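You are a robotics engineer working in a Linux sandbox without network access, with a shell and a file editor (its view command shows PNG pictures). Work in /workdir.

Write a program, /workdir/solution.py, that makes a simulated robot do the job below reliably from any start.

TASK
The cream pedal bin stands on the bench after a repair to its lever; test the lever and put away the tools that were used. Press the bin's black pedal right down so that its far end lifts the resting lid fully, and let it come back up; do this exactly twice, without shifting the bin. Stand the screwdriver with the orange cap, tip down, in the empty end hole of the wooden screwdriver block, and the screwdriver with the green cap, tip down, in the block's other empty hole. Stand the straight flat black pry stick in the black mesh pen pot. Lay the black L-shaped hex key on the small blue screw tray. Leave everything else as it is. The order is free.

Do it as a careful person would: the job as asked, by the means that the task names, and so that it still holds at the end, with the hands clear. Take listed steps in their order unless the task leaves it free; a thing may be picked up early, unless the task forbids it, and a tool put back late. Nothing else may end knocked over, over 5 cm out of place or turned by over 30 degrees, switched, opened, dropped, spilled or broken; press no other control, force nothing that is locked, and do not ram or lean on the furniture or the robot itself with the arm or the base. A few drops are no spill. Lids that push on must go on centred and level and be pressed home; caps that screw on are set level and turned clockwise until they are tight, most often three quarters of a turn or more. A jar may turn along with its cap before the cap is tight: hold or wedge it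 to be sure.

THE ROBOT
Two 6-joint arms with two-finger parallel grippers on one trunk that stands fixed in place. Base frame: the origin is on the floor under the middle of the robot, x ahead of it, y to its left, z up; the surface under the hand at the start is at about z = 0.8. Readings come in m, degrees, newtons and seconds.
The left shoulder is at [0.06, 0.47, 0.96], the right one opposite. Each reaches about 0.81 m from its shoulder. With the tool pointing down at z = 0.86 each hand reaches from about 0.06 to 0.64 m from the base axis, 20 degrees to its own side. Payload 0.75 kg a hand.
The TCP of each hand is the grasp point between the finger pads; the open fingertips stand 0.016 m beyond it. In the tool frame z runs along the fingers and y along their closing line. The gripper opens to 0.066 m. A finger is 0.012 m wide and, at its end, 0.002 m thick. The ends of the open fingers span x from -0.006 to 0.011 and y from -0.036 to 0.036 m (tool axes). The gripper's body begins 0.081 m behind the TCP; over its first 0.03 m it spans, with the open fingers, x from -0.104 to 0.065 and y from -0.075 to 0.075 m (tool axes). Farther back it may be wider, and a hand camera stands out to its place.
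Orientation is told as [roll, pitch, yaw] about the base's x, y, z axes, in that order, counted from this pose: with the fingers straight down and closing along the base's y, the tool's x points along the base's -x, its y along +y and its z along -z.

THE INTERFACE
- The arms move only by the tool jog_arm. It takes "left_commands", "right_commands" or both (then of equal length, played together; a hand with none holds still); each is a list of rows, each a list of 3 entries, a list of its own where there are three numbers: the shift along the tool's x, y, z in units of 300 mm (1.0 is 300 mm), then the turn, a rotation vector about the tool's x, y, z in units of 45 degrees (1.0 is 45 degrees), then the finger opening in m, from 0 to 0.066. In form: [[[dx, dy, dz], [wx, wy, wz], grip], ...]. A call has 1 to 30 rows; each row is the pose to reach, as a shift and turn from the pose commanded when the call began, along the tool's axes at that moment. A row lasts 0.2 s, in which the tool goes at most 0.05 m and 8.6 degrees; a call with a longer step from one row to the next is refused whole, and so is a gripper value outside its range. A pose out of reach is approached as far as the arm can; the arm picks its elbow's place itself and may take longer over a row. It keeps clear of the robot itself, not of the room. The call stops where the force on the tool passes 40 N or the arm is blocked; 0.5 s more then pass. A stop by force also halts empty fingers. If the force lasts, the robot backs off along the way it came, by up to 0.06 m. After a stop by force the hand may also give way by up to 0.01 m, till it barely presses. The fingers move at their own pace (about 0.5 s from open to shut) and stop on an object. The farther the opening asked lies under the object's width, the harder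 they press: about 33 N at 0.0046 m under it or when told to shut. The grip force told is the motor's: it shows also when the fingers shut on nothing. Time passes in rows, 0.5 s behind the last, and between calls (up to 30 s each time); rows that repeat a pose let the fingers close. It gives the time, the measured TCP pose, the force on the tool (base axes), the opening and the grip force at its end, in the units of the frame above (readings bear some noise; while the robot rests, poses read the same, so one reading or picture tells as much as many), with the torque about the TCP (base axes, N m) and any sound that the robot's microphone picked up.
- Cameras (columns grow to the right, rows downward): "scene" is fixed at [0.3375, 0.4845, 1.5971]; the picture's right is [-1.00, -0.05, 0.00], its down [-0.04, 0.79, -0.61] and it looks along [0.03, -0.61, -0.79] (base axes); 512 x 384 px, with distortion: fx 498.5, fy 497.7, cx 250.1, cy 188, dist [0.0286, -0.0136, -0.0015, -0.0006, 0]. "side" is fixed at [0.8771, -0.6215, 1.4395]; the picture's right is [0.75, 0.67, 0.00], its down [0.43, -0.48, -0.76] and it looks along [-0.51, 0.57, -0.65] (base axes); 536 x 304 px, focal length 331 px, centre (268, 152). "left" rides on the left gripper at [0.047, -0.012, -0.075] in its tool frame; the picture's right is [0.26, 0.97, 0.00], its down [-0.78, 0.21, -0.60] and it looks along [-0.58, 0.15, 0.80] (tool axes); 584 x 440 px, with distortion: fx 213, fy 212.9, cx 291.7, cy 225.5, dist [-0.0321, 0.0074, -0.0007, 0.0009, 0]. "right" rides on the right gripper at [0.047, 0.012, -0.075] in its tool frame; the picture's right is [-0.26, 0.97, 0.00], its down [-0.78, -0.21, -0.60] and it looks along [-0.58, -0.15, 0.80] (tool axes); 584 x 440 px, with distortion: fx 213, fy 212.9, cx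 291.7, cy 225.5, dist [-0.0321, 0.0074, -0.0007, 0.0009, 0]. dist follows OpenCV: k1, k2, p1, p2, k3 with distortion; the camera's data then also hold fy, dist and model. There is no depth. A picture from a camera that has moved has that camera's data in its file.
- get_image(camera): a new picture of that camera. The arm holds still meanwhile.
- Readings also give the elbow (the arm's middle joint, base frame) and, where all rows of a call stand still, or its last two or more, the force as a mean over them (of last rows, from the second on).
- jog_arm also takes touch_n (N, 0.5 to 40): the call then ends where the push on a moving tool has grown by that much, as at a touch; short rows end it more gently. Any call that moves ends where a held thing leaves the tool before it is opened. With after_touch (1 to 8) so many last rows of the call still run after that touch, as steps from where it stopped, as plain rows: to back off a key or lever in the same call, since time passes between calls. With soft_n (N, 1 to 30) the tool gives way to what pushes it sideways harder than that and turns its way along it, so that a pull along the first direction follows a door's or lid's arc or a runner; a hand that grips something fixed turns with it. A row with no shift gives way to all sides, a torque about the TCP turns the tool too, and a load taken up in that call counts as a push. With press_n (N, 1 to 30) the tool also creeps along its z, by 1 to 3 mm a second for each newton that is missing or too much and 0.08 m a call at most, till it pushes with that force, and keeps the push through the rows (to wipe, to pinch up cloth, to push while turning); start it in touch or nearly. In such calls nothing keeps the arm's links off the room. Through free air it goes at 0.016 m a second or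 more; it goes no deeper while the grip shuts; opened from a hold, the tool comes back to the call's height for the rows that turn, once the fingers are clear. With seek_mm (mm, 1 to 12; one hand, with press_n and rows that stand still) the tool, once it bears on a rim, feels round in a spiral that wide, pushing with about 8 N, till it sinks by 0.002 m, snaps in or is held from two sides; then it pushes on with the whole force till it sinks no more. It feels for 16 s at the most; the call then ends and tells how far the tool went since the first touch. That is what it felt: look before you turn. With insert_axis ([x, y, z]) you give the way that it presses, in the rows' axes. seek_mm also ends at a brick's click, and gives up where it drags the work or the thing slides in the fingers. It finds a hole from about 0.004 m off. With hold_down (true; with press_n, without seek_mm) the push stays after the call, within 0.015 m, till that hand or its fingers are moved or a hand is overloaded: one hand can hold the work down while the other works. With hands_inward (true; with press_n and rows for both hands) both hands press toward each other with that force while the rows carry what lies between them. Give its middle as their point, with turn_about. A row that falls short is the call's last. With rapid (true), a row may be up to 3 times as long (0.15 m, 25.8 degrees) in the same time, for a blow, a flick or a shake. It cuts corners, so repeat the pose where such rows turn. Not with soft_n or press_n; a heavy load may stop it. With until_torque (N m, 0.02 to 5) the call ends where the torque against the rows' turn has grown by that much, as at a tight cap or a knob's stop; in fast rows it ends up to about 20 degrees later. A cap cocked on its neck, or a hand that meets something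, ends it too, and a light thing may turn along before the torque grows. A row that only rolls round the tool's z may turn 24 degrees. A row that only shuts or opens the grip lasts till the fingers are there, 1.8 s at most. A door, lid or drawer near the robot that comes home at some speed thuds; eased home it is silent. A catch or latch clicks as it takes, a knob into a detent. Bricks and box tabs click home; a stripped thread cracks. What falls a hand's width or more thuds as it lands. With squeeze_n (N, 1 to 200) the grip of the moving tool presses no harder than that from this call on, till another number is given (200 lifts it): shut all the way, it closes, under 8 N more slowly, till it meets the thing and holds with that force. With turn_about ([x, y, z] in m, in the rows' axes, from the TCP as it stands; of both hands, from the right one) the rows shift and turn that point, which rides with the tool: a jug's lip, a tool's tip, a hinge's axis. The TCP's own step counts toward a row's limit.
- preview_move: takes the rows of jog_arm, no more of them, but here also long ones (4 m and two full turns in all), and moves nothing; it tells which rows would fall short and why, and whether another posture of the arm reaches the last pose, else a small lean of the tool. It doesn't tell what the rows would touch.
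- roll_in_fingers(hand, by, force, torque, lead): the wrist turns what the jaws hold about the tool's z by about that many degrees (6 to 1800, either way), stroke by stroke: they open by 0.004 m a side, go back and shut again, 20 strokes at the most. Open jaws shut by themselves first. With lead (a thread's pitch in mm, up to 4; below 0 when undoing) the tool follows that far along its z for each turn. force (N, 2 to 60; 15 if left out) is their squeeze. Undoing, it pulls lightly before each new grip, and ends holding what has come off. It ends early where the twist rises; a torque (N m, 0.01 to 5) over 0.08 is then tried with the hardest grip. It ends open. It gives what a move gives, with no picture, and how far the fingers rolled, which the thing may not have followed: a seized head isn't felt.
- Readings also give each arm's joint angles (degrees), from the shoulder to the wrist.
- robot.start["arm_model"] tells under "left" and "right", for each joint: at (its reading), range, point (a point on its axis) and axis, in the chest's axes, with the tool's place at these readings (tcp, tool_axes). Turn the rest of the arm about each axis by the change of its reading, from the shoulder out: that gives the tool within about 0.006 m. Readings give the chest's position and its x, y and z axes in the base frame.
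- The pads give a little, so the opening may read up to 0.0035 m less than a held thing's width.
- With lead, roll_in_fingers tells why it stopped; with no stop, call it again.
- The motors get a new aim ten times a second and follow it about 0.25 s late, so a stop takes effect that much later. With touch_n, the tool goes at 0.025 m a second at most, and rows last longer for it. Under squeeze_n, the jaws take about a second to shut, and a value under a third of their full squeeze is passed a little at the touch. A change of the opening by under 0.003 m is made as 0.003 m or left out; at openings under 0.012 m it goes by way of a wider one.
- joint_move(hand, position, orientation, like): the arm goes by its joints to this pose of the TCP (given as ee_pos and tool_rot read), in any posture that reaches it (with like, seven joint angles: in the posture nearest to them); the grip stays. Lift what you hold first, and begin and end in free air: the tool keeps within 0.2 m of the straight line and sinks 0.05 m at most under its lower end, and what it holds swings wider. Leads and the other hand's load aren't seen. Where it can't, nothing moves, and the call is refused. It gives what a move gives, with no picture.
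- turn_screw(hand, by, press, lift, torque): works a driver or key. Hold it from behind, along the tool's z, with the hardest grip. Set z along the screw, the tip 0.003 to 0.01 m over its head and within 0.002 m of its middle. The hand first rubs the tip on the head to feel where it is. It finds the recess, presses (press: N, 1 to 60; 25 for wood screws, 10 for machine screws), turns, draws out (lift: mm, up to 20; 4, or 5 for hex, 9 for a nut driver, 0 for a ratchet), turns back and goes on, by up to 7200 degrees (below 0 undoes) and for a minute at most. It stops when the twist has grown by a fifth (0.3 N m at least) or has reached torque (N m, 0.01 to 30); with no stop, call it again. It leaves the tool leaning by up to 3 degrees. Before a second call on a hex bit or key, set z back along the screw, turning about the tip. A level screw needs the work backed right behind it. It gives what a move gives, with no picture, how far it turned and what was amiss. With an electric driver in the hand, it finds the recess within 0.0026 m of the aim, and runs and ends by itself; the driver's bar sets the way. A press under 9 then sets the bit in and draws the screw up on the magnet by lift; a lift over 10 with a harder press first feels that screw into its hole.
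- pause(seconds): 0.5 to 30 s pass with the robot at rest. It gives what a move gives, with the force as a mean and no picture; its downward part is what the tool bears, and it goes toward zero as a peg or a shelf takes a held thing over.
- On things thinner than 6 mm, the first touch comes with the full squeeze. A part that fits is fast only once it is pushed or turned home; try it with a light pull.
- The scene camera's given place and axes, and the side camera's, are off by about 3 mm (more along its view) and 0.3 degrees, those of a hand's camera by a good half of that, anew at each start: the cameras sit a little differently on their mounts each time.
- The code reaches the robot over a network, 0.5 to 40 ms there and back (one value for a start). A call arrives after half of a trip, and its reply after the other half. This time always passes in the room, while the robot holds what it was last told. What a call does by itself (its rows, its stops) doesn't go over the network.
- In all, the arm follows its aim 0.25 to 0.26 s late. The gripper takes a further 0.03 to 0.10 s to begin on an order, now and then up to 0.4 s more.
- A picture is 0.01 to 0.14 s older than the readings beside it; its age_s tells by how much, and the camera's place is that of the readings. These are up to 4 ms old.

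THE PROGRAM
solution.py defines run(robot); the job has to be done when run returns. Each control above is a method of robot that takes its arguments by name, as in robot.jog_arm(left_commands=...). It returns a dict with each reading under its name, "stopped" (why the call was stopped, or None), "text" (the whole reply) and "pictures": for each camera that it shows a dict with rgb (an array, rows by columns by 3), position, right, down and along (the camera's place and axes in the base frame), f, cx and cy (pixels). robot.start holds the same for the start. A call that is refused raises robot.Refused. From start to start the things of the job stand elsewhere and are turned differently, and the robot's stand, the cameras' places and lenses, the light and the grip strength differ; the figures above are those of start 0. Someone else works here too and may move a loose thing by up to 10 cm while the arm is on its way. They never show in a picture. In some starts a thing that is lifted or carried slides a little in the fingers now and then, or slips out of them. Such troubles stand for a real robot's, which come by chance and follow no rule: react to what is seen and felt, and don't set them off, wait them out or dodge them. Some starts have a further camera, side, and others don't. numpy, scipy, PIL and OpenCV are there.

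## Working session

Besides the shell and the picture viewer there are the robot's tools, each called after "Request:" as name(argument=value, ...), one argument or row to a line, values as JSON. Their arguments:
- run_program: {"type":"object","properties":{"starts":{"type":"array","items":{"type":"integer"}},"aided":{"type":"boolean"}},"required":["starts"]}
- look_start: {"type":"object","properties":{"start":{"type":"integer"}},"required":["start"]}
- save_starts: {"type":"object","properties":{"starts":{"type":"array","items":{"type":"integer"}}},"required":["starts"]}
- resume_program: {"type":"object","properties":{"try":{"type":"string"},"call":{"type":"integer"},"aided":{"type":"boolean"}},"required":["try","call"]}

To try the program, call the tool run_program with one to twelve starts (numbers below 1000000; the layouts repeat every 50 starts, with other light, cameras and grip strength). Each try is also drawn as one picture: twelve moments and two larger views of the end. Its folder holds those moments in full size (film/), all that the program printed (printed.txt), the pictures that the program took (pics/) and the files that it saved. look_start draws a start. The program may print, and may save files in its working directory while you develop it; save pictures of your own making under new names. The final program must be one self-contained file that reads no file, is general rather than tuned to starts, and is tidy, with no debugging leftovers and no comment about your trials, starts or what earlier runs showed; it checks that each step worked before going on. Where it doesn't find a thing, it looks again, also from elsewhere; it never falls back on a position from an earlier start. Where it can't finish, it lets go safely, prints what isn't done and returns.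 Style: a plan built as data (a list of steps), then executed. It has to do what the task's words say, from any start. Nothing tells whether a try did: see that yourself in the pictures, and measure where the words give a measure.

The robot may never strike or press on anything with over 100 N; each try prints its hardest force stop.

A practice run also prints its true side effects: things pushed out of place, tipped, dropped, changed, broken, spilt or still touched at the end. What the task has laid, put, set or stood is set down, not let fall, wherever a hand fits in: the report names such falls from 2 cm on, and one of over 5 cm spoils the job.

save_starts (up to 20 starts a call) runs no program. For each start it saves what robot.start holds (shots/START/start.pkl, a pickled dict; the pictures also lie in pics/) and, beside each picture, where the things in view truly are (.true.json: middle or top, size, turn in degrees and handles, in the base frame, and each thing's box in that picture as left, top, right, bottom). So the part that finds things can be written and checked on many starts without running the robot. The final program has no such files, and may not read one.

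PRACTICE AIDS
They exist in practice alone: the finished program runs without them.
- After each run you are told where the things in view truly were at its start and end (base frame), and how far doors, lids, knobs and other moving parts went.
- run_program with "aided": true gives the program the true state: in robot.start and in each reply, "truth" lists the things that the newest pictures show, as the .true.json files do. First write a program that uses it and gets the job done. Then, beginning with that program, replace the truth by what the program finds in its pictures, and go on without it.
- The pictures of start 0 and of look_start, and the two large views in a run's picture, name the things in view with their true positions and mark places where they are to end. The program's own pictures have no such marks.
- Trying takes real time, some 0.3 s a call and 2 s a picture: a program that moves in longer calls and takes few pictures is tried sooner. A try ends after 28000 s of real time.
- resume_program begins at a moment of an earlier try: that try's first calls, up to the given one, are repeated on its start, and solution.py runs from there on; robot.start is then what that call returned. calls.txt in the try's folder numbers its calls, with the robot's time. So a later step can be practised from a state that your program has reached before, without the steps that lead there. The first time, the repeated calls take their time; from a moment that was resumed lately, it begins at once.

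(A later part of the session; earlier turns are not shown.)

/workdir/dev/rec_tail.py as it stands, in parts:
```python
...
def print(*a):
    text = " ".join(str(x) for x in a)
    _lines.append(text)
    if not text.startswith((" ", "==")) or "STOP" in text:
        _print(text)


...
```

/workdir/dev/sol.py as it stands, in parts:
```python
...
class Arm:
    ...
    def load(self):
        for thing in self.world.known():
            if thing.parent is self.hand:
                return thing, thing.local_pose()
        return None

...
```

```bash
cd /workdir; cat dev/src/b_shapes.py; cat dev/src/c_world.py
```

```text
# ---------------------------------------------------------------- what the things look like

# Measures of red, green and blue that are about 1 on a thing and about 0 on the white bench.
TINTS = {
    "black": lambda r, g, b: 1.35 - 1.5 * np.maximum(np.maximum(r, g), b),
    "pale": lambda r, g, b: r + g - 1.1,
    "hole": lambda r, g, b: 2.2 - 2.5 * r - g,
    "blue": lambda r, g, b: 3 * (b - r),
    "wood": lambda r, g, b: 2.6 * (r - b),
    "cream": lambda r, g, b: 6 * r + 3 * g - 9 * b,
    "yellow": lambda r, g, b: r + g - 2 * b,
    "green": lambda r, g, b: 4 * (g - np.maximum(r, b)),
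    "orange": lambda r, g, b: 2.5 * (r - g),
}


class Part:
    """A convex prism with rounded corners; each level is a height and an inset of the walls."""

    def __init__(self, tint, length, width, levels, rounding=None, at=np.eye(4), solid=True):
        self.tint, self.at, self.solid = tint, at, solid
        self.rounding = width / 2 if rounding is None else rounding
        self.core = np.array([length, width]) / 2 - self.rounding
        levels = [level if isinstance(level, tuple) else (level, 0.0) for level in levels]
        self.bottom, self.top = levels[0][0], levels[-1][0]
        rays = circle(1, 0, 48 if self.rounding > 0.02 else 16) @ turn(Z * 0.01)[:3, :3]
        corners = np.sign(rays) * [*self.core, 0]
        self.corners = carry(at, np.vstack([corners + rays * (self.rounding - inset) + height * Z
                                            for height, inset in levels]))

    def balls(self):
        """Balls that cover a slim part."""
        count = int((self.top - self.bottom) / 0.01) + 2
        radius = self.rounding + self.core.max()
        axis = line((self.bottom + radius) * Z, (self.top - radius) * Z, count)
        return np.column_stack([carry(self.at, axis), np.full(count, radius)])

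    def distance(self, points):
        """Signed distance from points that are given in the prism's own frame."""
        beyond = np.maximum(np.abs(points[..., :2]) - self.core, 0)
        across = np.hypot(beyond[..., 0], beyond[..., 1]) - self.rounding
        along = np.maximum(self.bottom - points[..., 2], points[..., 2] - self.top)
        inside = np.minimum(np.maximum(across, along), 0)
        return np.hypot(np.maximum(across, 0), np.maximum(along, 0)) + inside


@dataclass
class Shape:
    """A thing's parts, and how it is searched for.

    Each probe names a tint, points that show it and points beside them that don't.  The first
    probe holds however the thing is turned.
    """
    parts: list
    probes: list
    rests: tuple = (shift(0, 0, BENCH),)     # the ways it lies on the bench
    detail: float = 0.004                    # the coarsest pixel in which it can be told
    turns: int = 72                          # headings tried in a search
    likeness: float = 0.72                   # the least score of its probes that counts
    slack: float = 0.0004                    # how far its true outline may be from the parts'
    two_way: bool = False                    # whether it looks the same after half a turn


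def spot(tint, radius, height=0.0):
    return tint, height * Z, circle(radius, height)


def stripe(tint, start, end, count, beside):
    points = line(start, end, count)
    return tint, np.vstack([points, points]), np.vstack([points + beside, points - beside])


def ends(tint, inside, outside):
    return tint, np.array(inside, float), np.array(outside, float)


ALONG_X = turn(Y * np.pi / 2)                # lays a prism's axis along x
DRIVER_TIP = np.array([0.128, 0, 0])         # from the middle of the cap
STICK_END = np.array([0.071, 0, 0])
HOLES = [np.array([x, 0, 0.042]) for x in (-0.054, -0.018, 0.018, 0.054)]   # the empty end first
HOLE_DEPTH = 0.037
POT_RADIUS, POT_HEIGHT, POT_FLOOR = 0.04, 0.098, 0.004
TRAY_FLOOR = 0.003
PEDAL_TOP, PEDAL_TRAVEL = 0.044, 0.026
BIN_AXIS = shift(0.149, 0, 0)                # from the middle of the pedal


def driver_shape(cap):
    cap_levels = [(-0.007, 0.0024), -0.004, 0.003, (0.0064, 0.0012)]
    handle_levels = [(0.0064, 0.0014), 0.016, 0.070, (0.0785, 0.0024), (0.0795, 0.0036)]
    return Shape(
        [Part(cap, 0.014, 0.014, cap_levels, at=ALONG_X),
         Part("black", 0.014, 0.014, handle_levels, at=ALONG_X),
         Part(None, 0.006, 0.006, [0.0795, DRIVER_TIP[0]], at=ALONG_X)],
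        [spot(cap, 0.017), stripe("black", 0.06 * X, 0.07 * X, 2, 0.014 * Y),
         stripe("black", 0.02 * X, 0.05 * X, 4, 0.014 * Y), ends("black", [0.07 * X], [0.1 * X])],
        rests=(shift(0, 0, BENCH + 0.007),), detail=0.003)


SHAPES = {
    "screw tray": Shape(
        [Part("blue", 0.1404, 0.1004, [0, 0.009], 0.006, solid=False)]
        + [Part(None, 0.14, 0.002, [0, 0.009], at=shift(y * Y)) for y in (-0.049, 0, 0.049)]
        + [Part(None, 0.002, 0.1, [0, 0.009], 0.001, shift(x * X)) for x in (-0.069, 0.069)],
        [spot("blue", 0.105, 0.005),
         ends("blue", [(x, y * 0.04, 0.005) for x in (-0.055, 0, 0.055) for y in (-1, 1)],
              [(x, y * 0.061, 0.005) for x in (-0.055, 0, 0.055) for y in (-1, 1)]),
         ends("blue", [(x * 0.058, y, 0.005) for y in (-0.035, 0, 0.035) for x in (-1, 1)],
              [(x * 0.083, y, 0.005) for y in (-0.035, 0, 0.035) for x in (-1, 1)])],
        detail=0.007, turns=36, two_way=True),
    "block": Shape(
        [Part("wood", 0.1444, 0.0524, [0, 0.042], 0.002)]
        + [Part("hole", 0.0088, 0.0088, [0.0002], 0.0002, shift(hole), solid=False)
           for hole in HOLES[:2]],
        [spot("wood", 0.12, 0.03),
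         ends("wood", [(x, y * 0.018, 0.042) for x in (-0.06, -0.03, 0, 0.06) for y in (-1, 1)],
              [(x, y * 0.075, 0.021) for x in (-0.06, -0.03, 0, 0.06) for y in (-1, 1)]),
         stripe("hole", HOLES[0], HOLES[1], 2, 0.013 * Y),
         ends("black", [hole + z * Z for hole in HOLES[2:] for z in (0.03, 0.05, 0.07)],
              [(-0.036, 0, 0.042)])],
        detail=0.003, slack=0.0006),
    "blue driver": driver_shape("blue"),
    "yellow driver": driver_shape("yellow"),
    "orange driver": driver_shape("orange"),
    "green driver": driver_shape("green"),
    "pen pot": Shape(
        [Part("black", 0.0804, 0.0804, [0, 0.007], solid=False),
         Part("black", 0.081, 0.081, [0.0915, POT_HEIGHT], solid=False),
         Part(None, 0.08, 0.08, [0, POT_HEIGHT])],
        [spot("black", 0.075),
         ends("black", circle(0.028, 0.003, 12), circle(0.052, 0.003, 12)),
         ends("black", circle(0.039, 0.095, 16), circle(0.052, 0.095, 16))],
        turns=1, likeness=0.6, slack=0.001),
    "bin": Shape(
        [Part("black", 0.048, 0.094, [0.034, 0.042, (PEDAL_TOP, 0.001)], 0.011),
         Part("black", 0.246, 0.246, [0, 0.025], at=BIN_AXIS),
         Part("pale", 0.244, 0.244, [0.026, 0.337], at=BIN_AXIS),
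         Part(None, 0.25, 0.25, [0.337, 0.38], at=BIN_AXIS),
         Part(None, 0.03, 0.075, [0.345, 0.36], 0.002, shift(0.024, 0, 0))],
        [spot("black", 0.07, PEDAL_TOP),
         ends("cream", carry(BIN_AXIS, [0.12 * heading(a) + z * Z for a in (2.7, np.pi, 3.6)
                                        for z in (0.09, 0.14)]), [PEDAL_TOP * Z]),
         ends("black", [(x, y, PEDAL_TOP) for x in (-0.016, 0.016) for y in (-0.036, 0, 0.036)],
              [(0.024, 0, 0.1)]),
         ends("black", [(-0.012, y, 0.04) for y in (-0.036, 0.036, -0.03, 0.03)],
              [(-0.025, -0.062, 0.04), (-0.025, 0.062, 0.04), (-0.045, -0.03, 0.04),
               (-0.045, 0.03, 0.04)])],
        detail=0.005, slack=0.0015),
    "pry stick": Shape(
        [Part("black", 0.0042, 0.0068, [(-0.0705, 0.002), -0.05, 0.05, (0.0705, 0.002)], 0.0021,
              ALONG_X)],
        [spot("black", 0.012), stripe("black", -0.06 * X, -0.045 * X, 3, 0.008 * Y),
         stripe("black", 0.045 * X, 0.06 * X, 3, 0.008 * Y),
         stripe("black", -0.035 * X, 0.035 * X, 7, 0.008 * Y),
         ends("black", [-0.058 * X, 0.058 * X], [-0.079 * X, 0.079 * X])],
        rests=(shift(0, 0, BENCH + 0.002),), detail=0.0027, turns=120, slack=0.0012,
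        two_way=True),
    "hex key": Shape(
        [Part("black", 0.0058, 0.0058, [-0.0475, 0.04], at=ALONG_X),
         Part("black", 0.0058, 0.0058, [0.005, 0.0332], at=aimed(0.0447 * X, Y, X))],
        [spot("black", 0.011), stripe("black", -0.04 * X, -0.03 * X, 2, 0.008 * Y),
         stripe("black", -0.02 * X, 0.03 * X, 5, 0.008 * Y),
         stripe("black", (0.0447, 0.012, 0), (0.0447, 0.027, 0), 3, 0.008 * X),
         ends("black", [-0.04 * X, 0.036 * X], [-0.058 * X, 0.056 * X])],
        rests=(shift(0, 0, BENCH + 0.0025), shift(0, 0, BENCH + 0.0025) @ turn(X * np.pi)),
        detail=0.0027, turns=90),
}
STANDING = {"blue driver": 2, "yellow driver": 3}       # the holes that are taken


def stood_in(hole):
    """The pose, in the block's frame, of a screwdriver that stands in a hole."""
    return shift(HOLES[hole] - HOLE_DEPTH * Z) @ ALONG_X @ shift(-DRIVER_TIP)


# ---------------------------------------------------------------- the estimate of the world

EDGE_BIAS = 0.3      # pixels by which blur moves an edge into the darker thing
SURE = 0.85          # the likeness from which a thing is no longer searched for elsewhere


def spread(tilt, spin, across, up):
    """Standard deviations of a pose's turn and shift, with z as the upright."""
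    return np.array([tilt * DEG, tilt * DEG, spin * DEG, across, across, up])


STOOD = spread(1, 0.1, 0.002, 0.0005)     # how a screwdriver stands in its hole
NUDGED = spread(0, 2, 0.004, 0)           # how a touch may move a thing
FLAT = spread(0.2, 15, 0.05, 0.0003)      # how a thing that has just been found may lie
PROPPED = spread(5, 15, 0.05, 0.004)      # the same after a fall, perhaps onto something low


class Belief:
    """Mean and covariance of all the small corrections that the pictures tell."""

    def __init__(self):
        self.mean, self.cov = np.zeros(0), np.zeros((0, 0))

    def add(self, deviations):
        count = len(deviations)
        columns = np.arange(count) + len(self.mean)
        self.mean, self.cov = np.pad(self.mean, (0, count)), np.pad(self.cov, (0, count))
        self.fade(columns, 0.0, deviations)
        return columns

    def fade(self, columns, kept, deviations):
        """Keep only a share of what is known about some corrections."""
        self.mean[columns] *= kept
        self.cov[columns] *= kept
        self.cov[:, columns] *= kept
        self.cov[columns, columns] += (1 - kept ** 2) * np.square(deviations)


class Body:
    """A thing or a camera: its pose is estimated in a parent's frame or in the base frame."""

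    def __init__(self, belief, name, shape=None):
        self.belief, self.name, self.shape = belief, name, shape
        self.columns = belief.add(np.zeros(6))
        self.parent = self.base = None
        self.likeness = 0.0      # how well its probes fitted where it was found
        self.mistakes = []       # places where a close look did not show it
        self.play = NUDGED       # how it may move unnoticed
        self.fallen = False

    def put(self, base, deviations, parent=None):
        self.parent, self.base = parent, base
        self.play = 2 * deviations if parent else NUDGED
        self.belief.fade(self.columns, 0.0, deviations)

    def disbelieve(self):
        self.likeness = 0.0
        self.mistakes.append(self.pose()[:3, 3])

    def mistakes_at(self, places):
        """How often it was wrongly believed near places, given as complex numbers."""
        return sum(np.abs(places - complex(*place[:2])) < 0.015 for place in self.mistakes)

    def loosen(self, deviations):
        """Allow for a move that the body may have made."""
        self.belief.cov[self.columns, self.columns] += np.square(deviations)

    def local_pose(self):
        correction = self.belief.mean[self.columns]
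        pose = turn(correction[:3]) @ self.base
        pose[:3, 3] = self.base[:3, 3] + correction[3:]
        return pose

    def pose(self):
        return self.parent.pose() @ self.local_pose() if self.parent else self.local_pose()

    def twists(self):
        """The body's turn and shift (about the base's origin) for each correction."""
        twists = self.parent.twists() if self.parent else np.zeros((6, len(self.belief.mean)))
        axes = self.parent.pose()[:3, :3] if self.parent else np.eye(3)
        twists[:3, self.columns[:3]] = twists[3:, self.columns[3:]] = axes
        twists[3:, self.columns[:3]] = np.cross(self.pose()[:3, 3], axes.T).T
        return twists

    def distance(self, points, without=None):
        pose = self.pose()
        return np.min([part.distance(carry(inverse(pose @ part.at), points))
                       for part in self.shape.parts if part.solid and part is not without]
                      + [np.ones(np.shape(points)[:-1])], axis=0)


class Hand:
    """An arm's readings and their errors: of its stand, and of its joints, lasting or not."""
    STAND = np.full(3, 0.007)
    LASTING = np.array([1.5, 1.5, 1.5, 2.5, 2.5, 2.5]) * DEG
    CHANGING = np.array([0.05, 0.08, 0.08, 0.15, 0.15, 0.15]) * DEG

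    def __init__(self, belief, side):
        self.belief, self.side = belief, side
        self.stand, self.lasting, self.changing = map(
            belief.add, (self.STAND, self.LASTING, self.CHANGING))
        self.read = self.opening = None

    def note(self, reply):
        tool = shift(reply[self.side + "_ee_pos"])
        rolled = Rotation.from_euler("xyz", reply[self.side + "_tool_rot"], degrees=True)
        tool[:3, :3] = rolled.as_matrix() @ np.diag([-1, 1, -1])
        read = joints_for(self.side, tool)
        if self.read is not None:
            moved = np.abs(read - self.read).max()
            self.belief.fade(self.changing, np.exp(-moved / 0.8), self.CHANGING)
        self.read, self.opening = read, reply[self.side + "_gripper_width"]

    def error(self):
        return self.belief.mean[self.lasting] + self.belief.mean[self.changing]

    def pose(self, read=None):
        """Where the tool truly is at given readings, or at the present ones."""
        joints = (self.read if read is None else read) + self.error()
        return shift(self.belief.mean[self.stand]) @ chain(self.side, joints)[0]

    def posture(self, tool):
        """The readings at which the tool truly has a pose."""
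        return joints_for(self.side, shift(-self.belief.mean[self.stand]) @ tool) - self.error()

    def twists(self):
        _, points, axes = chain(self.side, self.read + self.error())
        twists = np.zeros((6, len(self.belief.mean)))
        twists[3:, self.stand] = np.eye(3)
        twists[:, self.lasting] = np.vstack([axes.T, np.cross(points, axes).T])
        twists[:, self.changing] = twists[:, self.lasting]
        return twists

    def balls(self, read=None, opening=None):
        joints = (self.read if read is None else read) + self.error()
        balls = arm_balls(self.side, joints, self.opening if opening is None else opening)
        return balls + [*self.belief.mean[self.stand], 0]
< truncated lines 314-382 >
...""
        return self.project(points)[1] / self.focal[0]

    def probe(self, probe, places, turns, rest):
        """How well a probe fits at places and turns on the bench, both as complex numbers."""
        tint, *sides = probe
        pixels = []
        for side in np.broadcast_arrays(*sides):
            side = carry(rest, side)
            flat = places[:, None] + turns[:, None] * (side[:, 0] + 1j * side[:, 1])
            points = np.stack(np.broadcast_arrays(flat.real, flat.imag, side[:, 2]), -1)
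            pixels.append(self.project(points)[0])
        inside, outside = (self.lookup(self.tints[tint], side) for side in pixels)
        undecided = ~self.shows(pixels[0]) | ~self.shows(pixels[1])
        if tint == "black":
            undecided |= np.minimum(inside, outside) > 0.6
        return np.where(undecided, 0.3, np.clip((inside - outside) / 0.6, 0, 1)).mean(1)

    def outline(self, corners):
        """Points on the outline of a convex solid, and their outward normals in the picture."""
        pixels, depth = self.project(corners)
        pixels, corners = pixels[depth > 0.01], corners[depth > 0.01]
        if len(corners) < 8:
            return np.zeros((0, 3)), np.zeros((0, 2))
        start = cv2.convexHull(pixels.astype(np.float32), returnPoints=False).ravel()
        end = np.roll(start, -1)
        edges = pixels[end] - pixels[start]
        lengths, along = np.linalg.norm(edges, axis=1), unit(edges)
        bends = np.arccos(np.clip((along * np.roll(along, 1, 0)).sum(1), -1, 1))
        shares = lengths / lengths.sum() + 0.02 * (bends + np.roll(bends, -1))
        count = int(np.clip(lengths.sum() / 4, 10, 60))
        places = np.interp((np.arange(count) + 0.5) / count * shares.sum(),
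                           np.r_[0, np.cumsum(shares)], np.arange(len(start) + 1))
        edge, part = places.astype(int), places[:, None] % 1
        points = corners[start[edge]] * (1 - part) + corners[end[edge]] * part
        return points, along[edge][:, ::-1] * [1, -1]


@dataclass
class Outline:
    """The points of a thing's outline that a view should show."""
    points: np.ndarray       # in the thing's frame
    normals: np.ndarray
    tints: np.ndarray
    shares: np.ndarray       # of their parts' outlines
    visible: float           # the share of the whole outline that they make up

    def values(self, view, pixels):
        """Each point's own tint at the pixels that are given for it."""
        values = np.zeros(pixels.shape[:-1])
        for tint in set(self.tints):
            values[self.tints == tint] = view.lookup(view.tints[tint], pixels[self.tints == tint])
        return values

    def edges(self, view, pixels, span):
        """How far out from each pixel the best edge lies, whether there is one, and whether
        none can show because the background has the same tint."""
        steps = np.arange(-span - 1.5, span + 1.6, 0.5)
        profile = self.values(view, pixels[:, None] + steps[:, None] * self.normals[:, None])
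        drop, steps = profile[:, :-4] - profile[:, 4:], steps[2:-2]
        before, at, after = drop[:, :-2], drop[:, 1:-1], drop[:, 2:]
        peaks = np.where((at >= before) & (at > after), at, 0)
        best = np.argmax(peaks * (1 - 0.5 * np.square(steps[1:-1] / span)), 1)
        rows = np.arange(len(best))
        before, at, after, peak = (values[rows, best] for values in (before, at, after, peaks))
        fine = 0.25 * (before - after) / np.minimum(before - 2 * at + after, -1e-6)
        found = (peak > 0.15) & view.shows(pixels)
        merged = (profile[:, 2:-2].min(1) > 0.55) | ~view.shows(pixels)
        return steps[best + 1] + np.clip(fine, -0.5, 0.5) + EDGE_BIAS, found, merged & ~found


class World:
    """The hands, the cameras and the things, as far as the pictures have shown them."""

    def __init__(self):
        self.belief = Belief()
        self.hands = {side: Hand(self.belief, side) for side in SIDES}
        self.things = {name: Body(self.belief, name, shape) for name, shape in SHAPES.items()}
        self.cameras, self.first_views = {}, {}
        self.random = np.random.default_rng(0)

    def note(self, reply):
        for hand in self.hands.values():
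            hand.note(reply)

    def known(self):
        return [thing for thing in self.things.values() if thing.base is not None]

    def view(self, name, picture):
        hand, base = self.hands.get(name), camera_pose(picture)
        if hand:
            base = inverse(chain(name, hand.read)[0]) @ base
        if name not in self.cameras:
            self.cameras[name] = Body(self.belief, name)
            mount = spread(0.2, 0.2, 0.002, 0.002) if hand else spread(0.35, 0.35, 0.005, 0.005)
            self.cameras[name].put(base, mount, hand)
        self.cameras[name].base = base
        view = View(picture, self.cameras[name])
        self.first_views.setdefault(name, view)
        return view

    def doubt(self, body, point, other):
        """How unsure it is, seen from above, where a body's point lies relative to another body."""
        twists = body.twists() - other.twists()
        moves = (twists[3:] + np.cross(twists[:3].T, carry(body.pose(), point)).T)[:2]
        return np.sqrt(np.linalg.eigvalsh(moves @ self.belief.cov @ moves.T).max())

    def hidden(self, points, eye, thing, part, looker):
        """Which points on a part of a thing something hides from an eye on the looker's hand."""
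        steps = np.minimum(np.r_[0:0.04:0.003, 0.04:0.16:0.007, 0.16:0.7:0.02],
                           np.linalg.norm(points - eye, axis=1)[:, None] - 0.02)
        rays = points[:, None] + steps[..., None] * unit(eye - points)[:, None]
        blocked = thing.distance(rays, part) < (-0.0004 if part else -1)
        for other in self.known():
            if other is not thing and other is not thing.parent:
                blocked |= other.distance(rays) < 0.001 + 0.015 * steps
        for hand in self.hands.values():
            if hand is not looker:
                blocked |= ball_distance(rays, hand.balls()) < 0.002 + 0.015 * steps
        return blocked.any(1)

    def outline(self, view, thing):
        pose, eye, pieces, total = thing.pose(), view.camera.pose()[:3, 3], [], 0
        for part in thing.shape.parts:
            if part.tint:
                points, normals = view.outline(carry(pose, part.corners))
                count, keep = len(points), view.shows(view.project(points)[0])
                if keep.any():
                    keep[keep] = ~self.hidden(points[keep], eye, thing, part, view.camera.parent)
                total += max(count, 10)
                pieces.append((carry(inverse(pose), points[keep]), normals[keep],
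                               np.full(keep.sum(), part.tint),
                               np.full(keep.sum(), 1 / max(count, 1))))
        columns = [np.concatenate(column) for column in zip(*pieces)]
        return Outline(*columns, len(columns[0]) / total)

    def lay_over(self, view, thing, outline):
        """Move the estimate, within its uncertainty, so that the outline lies on the picture."""
        points = carry(thing.pose(), outline.points)
        twists = thing.twists() - view.camera.twists()
        sizes, axes = np.linalg.eigh(twists @ self.belief.cov @ twists.T)
        sizes = np.sqrt(np.maximum(sizes, 1e-14))
        pixels, moves = view.project(points)[0], view.slopes(points) @ (axes * sizes)
        doubt = np.sqrt(np.square(moves).sum((1, 2)).mean())
        best, reach, count = np.zeros(6), 1.3, int(min(100 * doubt ** 2, 8000))
        normals = outline.normals[:, None]
        while reach * doubt > 1.5:
            tries = np.vstack([best, best + reach * self.random.normal(size=(count, 6))])
            moved = pixels[:, None] + (moves @ tries.T).transpose(0, 2, 1)
            contrast = (outline.values(view, moved - 1.3 * normals)
                        - outline.values(view, moved + (1.5 + 0.1 * reach * doubt) * normals))
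            scores = (np.clip(contrast, -0.3, 0.6) * view.shows(moved)).mean(0)
            best = tries[np.argmax(scores - 0.004 * np.square(tries).sum(1))]
            reach, count = reach / 3, min(count, 600)
        self.belief.mean += self.belief.cov @ twists.T @ axes @ (best / sizes)

    def match(self, view, thing, least_visible=0.12, overlaid=False):
        """Fit a thing to a view, and keep the fit if the edges agree and the thing can be there.

        Gives the share of the edges that agree (0 unless the fit is kept), and the share of the
        thing's outline that could be judged.
        """
        belief, prior = self.belief, self.belief.mean.copy()
        outline = self.outline(view, thing)
        visible = outline.visible
        if visible >= least_visible and not overlaid:
            self.lay_over(view, thing, outline)
        for span, anew in ((5, True), (4, False), (3, False), (2.5, True), (2, False), (2, False)):
            if anew and outline.visible >= least_visible:
                outline = self.outline(view, thing)
            if outline.visible < least_visible:
                belief.mean = prior
                return 0.0, visible
            points = carry(thing.pose(), outline.points)
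            offsets, found, merged = outline.edges(view, view.project(points)[0], span)
            slopes = np.einsum("ni,nij->nj", outline.normals, view.slopes(points))
            twists = thing.twists() - view.camera.twists()
            noise = np.hypot(0.35, thing.shape.slack / view.pixel_size(points))
            weights = found * 8 * outline.shares / noise ** 2
            weights /= np.square(1 + np.square(offsets / (0.4 * span + noise)))
            sureness = slopes.T @ (weights[:, None] * slopes)
            doubt = twists @ belief.cov @ twists.T
            gain = np.linalg.inv(np.eye(6) + sureness @ doubt)
            pull = gain @ slopes.T @ (weights * (offsets + slopes @ twists @ (belief.mean - prior)))
            belief.mean = prior + belief.cov @ twists.T @ pull
        visible = outline.visible * np.mean(~merged)
        agreeing = np.sum(found & (np.abs(offsets) < 0.7 + noise)) / max(np.sum(~merged), 1)
        self.debug = (outline, offsets, found, pull @ doubt @ pull, view.pixel_size(points), agreeing)  # DEBUG
        if visible < least_visible or agreeing < 0.7 or pull @ doubt @ pull > 25:
            belief.mean = prior
            return 0.0, visible
        belief.cov -= belief.cov @ twists.T @ gain @ sureness @ twists @ belief.cov
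        belief.cov = (belief.cov + belief.cov.T) / 2
        return agreeing, visible

    def candidates(self, view, thing):
        """The few poses on the bench at which a thing's probes fit a view best, with scores."""
        shape = thing.shape
        step = 0.0025 if shape.detail <= 0.003 else 0.004
        grid = np.mgrid[tuple(slice(*ends, step) for ends in zip(*WORK_AREA))].reshape(2, -1).T
        points = np.column_stack([grid, np.full(len(grid), BENCH)])
        points = points[(view.pixel_size(points) < shape.detail)
                        & view.shows(view.project(points)[0])]
        places = points[:, 0] + 1j * points[:, 1]
        scores = view.probe(shape.probes[0], places, np.ones(len(places)), shape.rests[0])
        best = np.argsort(-scores)[:min(4000, np.sum(scores > 0.35))]
        points[:, 2] += 0.012 if thing.fallen else 0.003
        for other in self.known():
            if other is not thing:
                best = best[other.distance(points[best]) > 0.002]
        rated = []
        for rest in shape.rests:
            at = np.repeat(places[best], shape.turns)
            turns = np.tile(np.exp(2j * np.pi * np.arange(shape.turns) / shape.turns), len(best))
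            total = np.zeros(len(at))
            for probe in shape.probes[1:]:
                scores = view.probe(probe, at, turns, rest)
                total += scores / (len(shape.probes) - 1)
                at, turns, total = at[scores > 0.25], turns[scores > 0.25], total[scores > 0.25]
            total -= 0.12 * thing.mistakes_at(at)
            for k in np.argsort(-total)[:min(100, np.sum(total > shape.likeness))]:
                place = shift(at[k].real, at[k].imag, 0)
                rated.append((total[k], place @ turn(Z * np.angle(turns[k])) @ rest))
        chosen = []
        for score, pose in sorted(rated, key=lambda pair: -pair[0]):
            if all(np.abs((pose - other) * [1, 1, 1, 15]).max() > 0.3 for _, other in chosen):
                chosen.append((score, pose))
        return chosen[:3]

    def search(self, view, thing):
        """Look for a thing anywhere on the bench, where it fits better than it has so far."""
        before = self.belief.mean.copy(), self.belief.cov.copy(), thing.parent, thing.base
        facing = X if thing.base is None else thing.pose()[:3, 0]
        for score, pose in self.candidates(view, thing):
            if score > thing.likeness:
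                if thing.shape.two_way and pose[:3, 0] @ facing < 0:
                    pose = pose @ turn(Z * np.pi)
                thing.put(pose, PROPPED if thing.fallen else FLAT)
                if self.match(view, thing, 0.4, overlaid=True)[0]:
                    thing.likeness = score
                    return True
        self.belief.mean, self.belief.cov, thing.parent, thing.base = before
        return False

    def follow(self, view, thing):
        """Match a thing where it is believed to be or a little way off; gives whether it is."""
        agreeing, visible = self.match(view, thing)
        if not agreeing and visible > 0.3:
            before = self.belief.cov.copy()
            thing.loosen(thing.play)
            agreeing = self.match(view, thing)[0]
            self.debug_log(view, thing, visible, 0)  # DEBUG
            if not agreeing:
                self.belief.cov = before
        self.debug_log(view, thing, visible, agreeing)  # DEBUG
        place = thing.pose()[:3, 3]
        coarseness = view.pixel_size(place) / thing.shape.detail
        if visible > 0.5 and coarseness < 1 and not agreeing:
            thing.likeness = 0.0
        elif visible > 0.5 and coarseness < 0.5 and not thing.mistakes_at(complex(*place[:2])):
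            thing.likeness = max(thing.likeness, 0.9 * agreeing * visible)
        return agreeing > 0

    def see(self, view):
        """Use a view for all things; gives those that it shows."""
        shown = {thing for thing in self.known() if self.follow(view, thing)}
        for name, thing in self.things.items():
            if name in STANDING:
                if thing.base is None and self.things["block"] in shown:
                    thing.put(stood_in(STANDING[name]), STOOD, self.things["block"])
            elif not thing.parent and thing.likeness < SURE:
                if self.search(view, thing):
                    shown.add(thing)
                self.debug_log(view, thing, None, thing in shown)  # DEBUG
        return shown
```

```bash
cd /workdir; python - <<'E'
import json,glob,os
for d in sorted(glob.glob('shots/*'),key=lambda s:int(s.split('/')[1])):
    T={}
    for f in glob.glob(d+'/pics/*.true.json'):
        for t in json.load(open(f))['things']:
            T[t['name']]=t
    s=d.split('/')[1]
    def g(n):
        t=T.get(n)
        if not t: return '            -            '
        return '%.3f %6.3f %.3f'%tuple(t['centre'])+' %4d %3d'%(t['yaw'],t['tilt'])
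    print(s.rjust(5),'|',' | '.join(g(n) for n in ('hex key','nylon pry stick','star driver','five point driver')))
E
sed -n 135,215p dev/src/c_world.py; grep -n "WORK_AREA\|^BENCH" dev/src/a_geometry.py
```

```text
    0 | 0.332 -0.230 0.802  136   0 | 0.359  0.040 0.802  162   0 | 0.402 -0.030 0.807  -90  90 | 0.422 -0.150 0.807  -90  90
    1 | 0.511 -0.150 0.802    8   0 | 0.325  0.123 0.802 -122   0 | 0.403  0.020 0.807  -90  90 | 0.423 -0.100 0.807  -90  90
    2 | 0.276 -0.271 0.802   -4   0 | 0.354  0.054 0.802  146   0 | 0.303 -0.030 0.807  -90  90 | 0.323 -0.150 0.807  -90  90
    3 | 0.451 -0.157 0.802 -129   0 | 0.353  0.221 0.802  -25   0 | 0.353  0.070 0.807  -90  90 | 0.372 -0.050 0.807  -90  90
    4 | 0.250 -0.215 0.802  -97   0 | 0.246 -0.025 0.802  -17   0 | 0.303  0.020 0.807  -90  90 | 0.323 -0.100 0.807  -90  90
    5 | 0.262 -0.200 0.802  -92   0 | 0.355  0.130 0.802   46   0 | 0.353  0.020 0.807  -90  90 | 0.373 -0.100 0.807  -90  90
    6 | 0.421 -0.193 0.802   83   0 | 0.280  0.039 0.802  -90   0 | 0.353  0.020 0.807  -90  90 | 0.372 -0.100 0.807  -90  90
    7 | 0.244 -0.229 0.802   75   0 | 0.276  0.092 0.802 -170   0 | 0.303 -0.030 0.807  -90  90 | 0.323 -0.150 0.807  -90  90
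    8 | 0.338 -0.191 0.802   -1   0 | 0.274  0.070 0.802  110   0 | 0.353 -0.030 0.807  -90  90 | 0.373 -0.150 0.807  -90  90
    9 | 0.445 -0.040 0.802   20   0 | 0.412  0.147 0.802 -179   0 | 0.403  0.020 0.807  -90  90 | 0.423 -0.100 0.807  -90  90
   10 | 0.288 -0.155 0.802   80   0 | 0.320  0.157 0.802  -17   0 | 0.353  0.070 0.807  -90  90 | 0.372 -0.050 0.807  -90  90
   11 | 0.288 -0.270 0.802 -161   0 | 0.318  0.172 0.802  -44   0 | 0.353  0.020 0.807  -90  90 | 0.373 -0.100 0.807  -90  90
   12 | 0.272 -0.332 0.802  -96   0 | 0.366 -0.093 0.802   -6   0 | 0.352 -0.030 0.807  -90  90 | 0.372 -0.150 0.807  -90  90
   13 | 0.366 -0.204 0.802  -12   0 | 0.308  0.028 0.802   30   0 | 0.353 -0.030 0.807  -90  90 | 0.373 -0.150 0.807  -90  90
   14 | 0.328 -0.289 0.802   11   0 | 0.299  0.085 0.802   -6   0 | 0.353  0.020 0.807  -90  90 | 0.372 -0.100 0.807  -90  90
   15 | 0.356 -0.090 0.802   52   0 | 0.398  0.102 0.802  174   0 | 0.403  0.170 0.807  -90  90 | 0.423  0.050 0.807  -90  90
   16 | 0.294 -0.340 0.802 -176   0 | 0.215  0.079 0.802   78   0 | 0.302 -0.030 0.807  -90  90 | 0.322 -0.150 0.807  -90  90
   17 | 0.405 -0.180 0.802   -5   0 | 0.349  0.083 0.802   -8   0 | 0.353  0.020 0.807  -90  90 | 0.372 -0.100 0.807  -90  90
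   18 | 0.403 -0.121 0.802 -100   0 | 0.384  0.217 0.802 -104   0 | 0.353  0.120 0.807  -90  90 | 0.373  0.000 0.807  -90  90
   19 | 0.442 -0.160 0.802  158   0 | 0.371 -0.041 0.802  -18   0 | 0.403  0.020 0.807  -90  90 | 0.423 -0.100 0.807  -90  90
   20 | 0.426 -0.230 0.802  -69   0 | 0.294  0.127 0.802   11   0 | 0.353  0.020 0.807  -90  90 | 0.372 -0.100 0.807  -90  90
   21 | 0.315 -0.104 0.802  174   0 | 0.247  0.070 0.802  -12   0 | 0.303 -0.030 0.807  -90  90 | 0.323 -0.150 0.807  -90  90
   22 | 0.274 -0.221 0.802 -116   0 | 0.355  0.069 0.802  -68   0 | 0.352 -0.030 0.807  -90  90 | 0.372 -0.150 0.807  -90  90
   23 | 0.372 -0.159 0.802   61   0 | 0.288  0.180 0.802 -124   0 | 0.303  0.070 0.807  -90  90 | 0.322 -0.050 0.807  -90  90
   24 | 0.432 -0.211 0.802   19   0 | 0.345  0.141 0.802    7   0 | 0.353  0.020 0.807  -90  90 | 0.373 -0.100 0.807  -90  90
   25 | 0.398 -0.116 0.802 -150   0 | 0.291  0.193 0.802  153   0 | 0.353  0.120 0.807  -90  90 | 0.373  0.000 0.807  -90  90
   26 | 0.343 -0.173 0.802  141   0 | 0.273 -0.072 0.802  -87   0 | 0.353  0.020 0.807  -90  90 | 0.373 -0.100 0.807  -90  90
   27 | 0.291 -0.242 0.802 -154   0 | 0.311  0.138 0.802   91   0 | 0.353  0.020 0.807  -90  90 | 0.372 -0.100 0.807  -90  90
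   28 | 0.358 -0.186 0.802 -173   0 | 0.394  0.055 0.802    3   0 | 0.403  0.020 0.807  -90  90 | 0.422 -0.100 0.807  -90  90
   29 | 0.277 -0.071 0.788  170  95 | 0.375  0.195 0.802 -175   0 | 0.353  0.120 0.807  -90  90 | 0.373  0.000 0.807  -90  90
   30 | 0.446 -0.254 0.802   -1   0 | 0.299 -0.028 0.802  166   0 | 0.353  0.020 0.807  -90  90 | 0.373 -0.100 0.807  -90  90
   31 | 0.306 -0.175 0.802   -8   0 | 0.278  0.148 0.802  -89   0 | 0.353  0.020 0.807  -90  90 | 0.372 -0.100 0.807  -90  90
   32 | 0.290 -0.263 0.802    2   0 | 0.292 -0.011 0.802    5   0 | 0.353  0.020 0.807  -90  90 | 0.372 -0.100 0.807  -90  90
   33 | 0.401 -0.287 0.802   -4   0 | 0.268  0.061 0.802  113   0 | 0.352 -0.030 0.807  -90  90 | 0.372 -0.150 0.807  -90  90
   34 | 0.442 -0.212 0.802   -5   0 | 0.322  0.100 0.802  150   0 | 0.353  0.020 0.807  -90  90 | 0.373 -0.100 0.807  -90  90
   35 | 0.414 -0.308 0.802  147   0 | 0.303  0.055 0.802  -41   0 | 0.352 -0.030 0.807  -90  90 | 0.372 -0.150 0.807  -90  90
   36 | 0.283 -0.176 0.802  -31   0 | 0.280  0.139 0.802  -90   0 | 0.353  0.120 0.807  -90  90 | 0.373  0.000 0.807  -90  90
   37 | 0.273 -0.192 0.802  116   0 | 0.320  0.101 0.802  -18   0 | 0.353  0.020 0.807  -90  90 | 0.372 -0.100 0.807  -90  90
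   38 | 0.265 -0.259 0.802  105   0 | 0.341  0.088 0.802    3   0 | 0.353  0.020 0.807  -90  90 | 0.372 -0.100 0.807  -90  90
   39 | 0.288 -0.178 0.802   48   0 | 0.255  0.096 0.802   86   0 | 0.353  0.070 0.807  -90  90 | 0.373 -0.050 0.807  -90  90
   40 | 0.264 -0.132 0.802  111   0 | 0.290  0.188 0.802   83   0 | 0.303  0.070 0.807  -90  90 | 0.323 -0.050 0.807  -90  90
   41 | 0.371 -0.150 0.802   72   0 | 0.261  0.149 0.802 -127   0 | 0.303  0.070 0.807  -90  90 | 0.323 -0.050 0.807  -90  90
   42 | 0.331 -0.297 0.802  -77   0 | 0.417  0.027 0.802 -152   0 | 0.403 -0.030 0.807  -90  90 | 0.423 -0.150 0.807  -90  90
   43 | 0.322 -0.120 0.802  106   0 | 0.293  0.091 0.802    3   0 | 0.353  0.120 0.807  -90  90 | 0.373  0.000 0.807  -90  90
   44 | 0.281 -0.213 0.802    8   0 | 0.310  0.117 0.802   -3   0 | 0.353  0.020 0.807  -90  90 | 0.372 -0.100 0.807  -90  90
   45 | 0.405 -0.065 0.802  -19   0 | 0.321  0.046 0.802 -172   0 | 0.353  0.120 0.807  -90  90 | 0.373  0.000 0.807  -90  90
   46 | 0.295 -0.124 0.802   41   0 | 0.323  0.176 0.802 -160   0 | 0.353  0.120 0.807  -90  90 | 0.373  0.000 0.807  -90  90
   47 | 0.402 -0.262 0.802  -76   0 | 0.365  0.074 0.802   -2   0 | 0.353  0.020 0.807  -90  90 | 0.373 -0.100 0.807  -90  90
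   48 | 0.370 -0.097 0.802 -176   0 | 0.400  0.174 0.802  107   0 | 0.353  0.070 0.807  -90  90 | 0.372 -0.050 0.807  -90  90
   49 | 0.283 -0.211 0.802 -174   0 | 0.307  0.106 0.802 -159   0 | 0.353 -0.030 0.807  -90  90 | 0.373 -0.150 0.807  -90  90
   50 | 0.332 -0.230 0.802  136   0 | 0.359  0.040 0.802  162   0 | 0.403 -0.030 0.807  -90  90 | 0.423 -0.150 0.807  -90  90
   51 | 0.511 -0.150 0.802    8   0 | 0.325  0.123 0.802 -122   0 | 0.403  0.020 0.807  -90  90 | 0.422 -0.100 0.807  -90  90
   52 | 0.276 -0.271 0.802   -4   0 | 0.354  0.054 0.802  146   0 | 0.303 -0.030 0.807  -90  90 | 0.323 -0.150 0.807  -90  90
   53 | 0.451 -0.157 0.802 -129   0 | 0.353  0.221 0.802  -25   0 | 0.353  0.070 0.807  -90  90 | 0.372 -0.050 0.807  -90  90
   54 | 0.250 -0.215 0.802  -97   0 | 0.246 -0.025 0.802  -17   0 | 0.303  0.020 0.807  -90  90 | 0.323 -0.100 0.807  -90  90
  100 | 0.332 -0.230 0.802  136   0 | 0.359  0.040 0.802  162   0 | 0.402 -0.030 0.807  -90  90 | 0.422 -0.150 0.807  -90  90
 1002 | 0.276 -0.271 0.802   -4   0 | 0.354  0.054 0.802  146   0 | 0.303 -0.030 0.807  -90  90 | 0.323 -0.150 0.807  -90  90
77777 | 0.291 -0.242 0.802 -154   0 | 0.311  0.138 0.802   91   0 | 0.353  0.020 0.807  -90  90 | 0.372 -0.100 0.807  -90  90
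    def balls(self, read=None, opening=None):
        joints = (self.read if read is None else read) + self.error()
        balls = arm_balls(self.side, joints, self.opening if opening is None else opening)
        return balls + [*self.belief.mean[self.stand], 0]


def ball_distance(points, balls):
    squares = (np.square(points).sum(-1)[..., None] + np.square(balls[:, :3]).sum(1)
               - 2 * points @ balls[:, :3].T)
    return (np.sqrt(np.maximum(squares, 0)) - balls[:, 3]).min(-1)


def camera_pose(picture):
    return aimed(picture["position"], picture["along"], picture["right"])


class View:
    """A picture without lens distortion, scaled so that the bench is white."""

    def __init__(self, picture, camera):
        self.camera = camera
        self.focal = np.array([picture["f"], picture.get("fy", picture["f"])])
        self.centre = np.array([picture["cx"], picture["cy"]]) - 0.5
        rgb = picture["rgb"].astype(np.float32)
        light = rgb.mean(2)
        low, high = np.percentile(light, (80, 97))
        rgb /= np.median(rgb[(light >= low) & (light <= high)], 0)
        lens = np.column_stack([np.vstack([np.diag(self.focal), [0, 0]]), [*self.centre, 1]])
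        maps = cv2.initUndistortRectifyMap(lens, np.array(picture.get("dist", [0] * 5), float),
                                           None, lens, light.shape[::-1], cv2.CV_32FC1)
        rgb = cv2.GaussianBlur(cv2.remap(rgb, *maps, cv2.INTER_CUBIC), (0, 0), 0.55)
        self.tints = {name: tint(*cv2.split(rgb)) for name, tint in TINTS.items()}
        filled = cv2.remap(np.ones(light.shape, np.float32), *maps, cv2.INTER_NEAREST)
        self.frame = cv2.erode(filled, np.ones((7, 7)), borderValue=0)
        self.free = self.frame
        if camera.parent:
            self.mask_fingers(camera.parent.opening)

    def mask_fingers(self, opening):
        self.free = self.frame.copy()
        for piece, mirror in itertools.product(FINGER, (1, -1)):
            corners = carry(self.camera.parent.pose(), (piece + opening / 2 * Y) * [1, mirror, 1])
            hull = cv2.convexHull(self.project(corners)[0].astype(np.int32))
            cv2.fillConvexPoly(self.free, hull, 0)
            cv2.polylines(self.free, [hull], True, 0, 13)
        self.free[-30:] = 0

    def project(self, points, pose=None):
        """Pixels and depths of points, for the camera as it stands or at another pose."""
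        seen = carry(inverse(self.camera.pose() if pose is None else pose), points)
        depth = np.maximum(seen[..., 2], 0.002)
        return seen[..., :2] / depth[..., None] * self.focal + self.centre, depth

    def slopes(self, points):
        """How the pixels of points move with a turn and shift of the points."""
        pixels, depth = self.project(points)
        axes = self.camera.pose()[:3, :3].T
        moves = (self.focal[:, None] * axes[:2] - (pixels - self.centre)[..., None] * axes[2])
        moves /= depth[:, None, None]
        return np.concatenate([np.cross(points[:, None], moves), moves], -1)

    @staticmethod
    def lookup(image, pixels):
        flat = np.clip(pixels.reshape(-1, 2), -9, 9999).astype(np.float32)
        padded = np.pad(flat, ((0, 1024 - len(flat) % 1024), (0, 0))).reshape(-1, 1024, 2)
        values = cv2.remap(image, padded, None, cv2.INTER_LINEAR)
        return values.ravel()[:len(flat)].reshape(pixels.shape[:-1])

    def shows(self, pixels):
        return self.lookup(self.free, pixels) > 0.5

    def pixel_size(self, points):
        """About how much one pixel covers at these points."""
        return self.project(points)[1] / self.focal[0]

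    def probe(self, probe, places, turns, rest):
        """How well a probe fits at places and turns on the bench, both as complex numbers."""
        tint, *sides = probe
        pixels = []
        for side in np.broadcast_arrays(*sides):
            side = carry(rest, side)
19:BENCH = 0.8                                  # height of the bench top
20:WORK_AREA = ((0.15, -0.65), (0.80, 0.65))    # corners of the part of it that is searched
```

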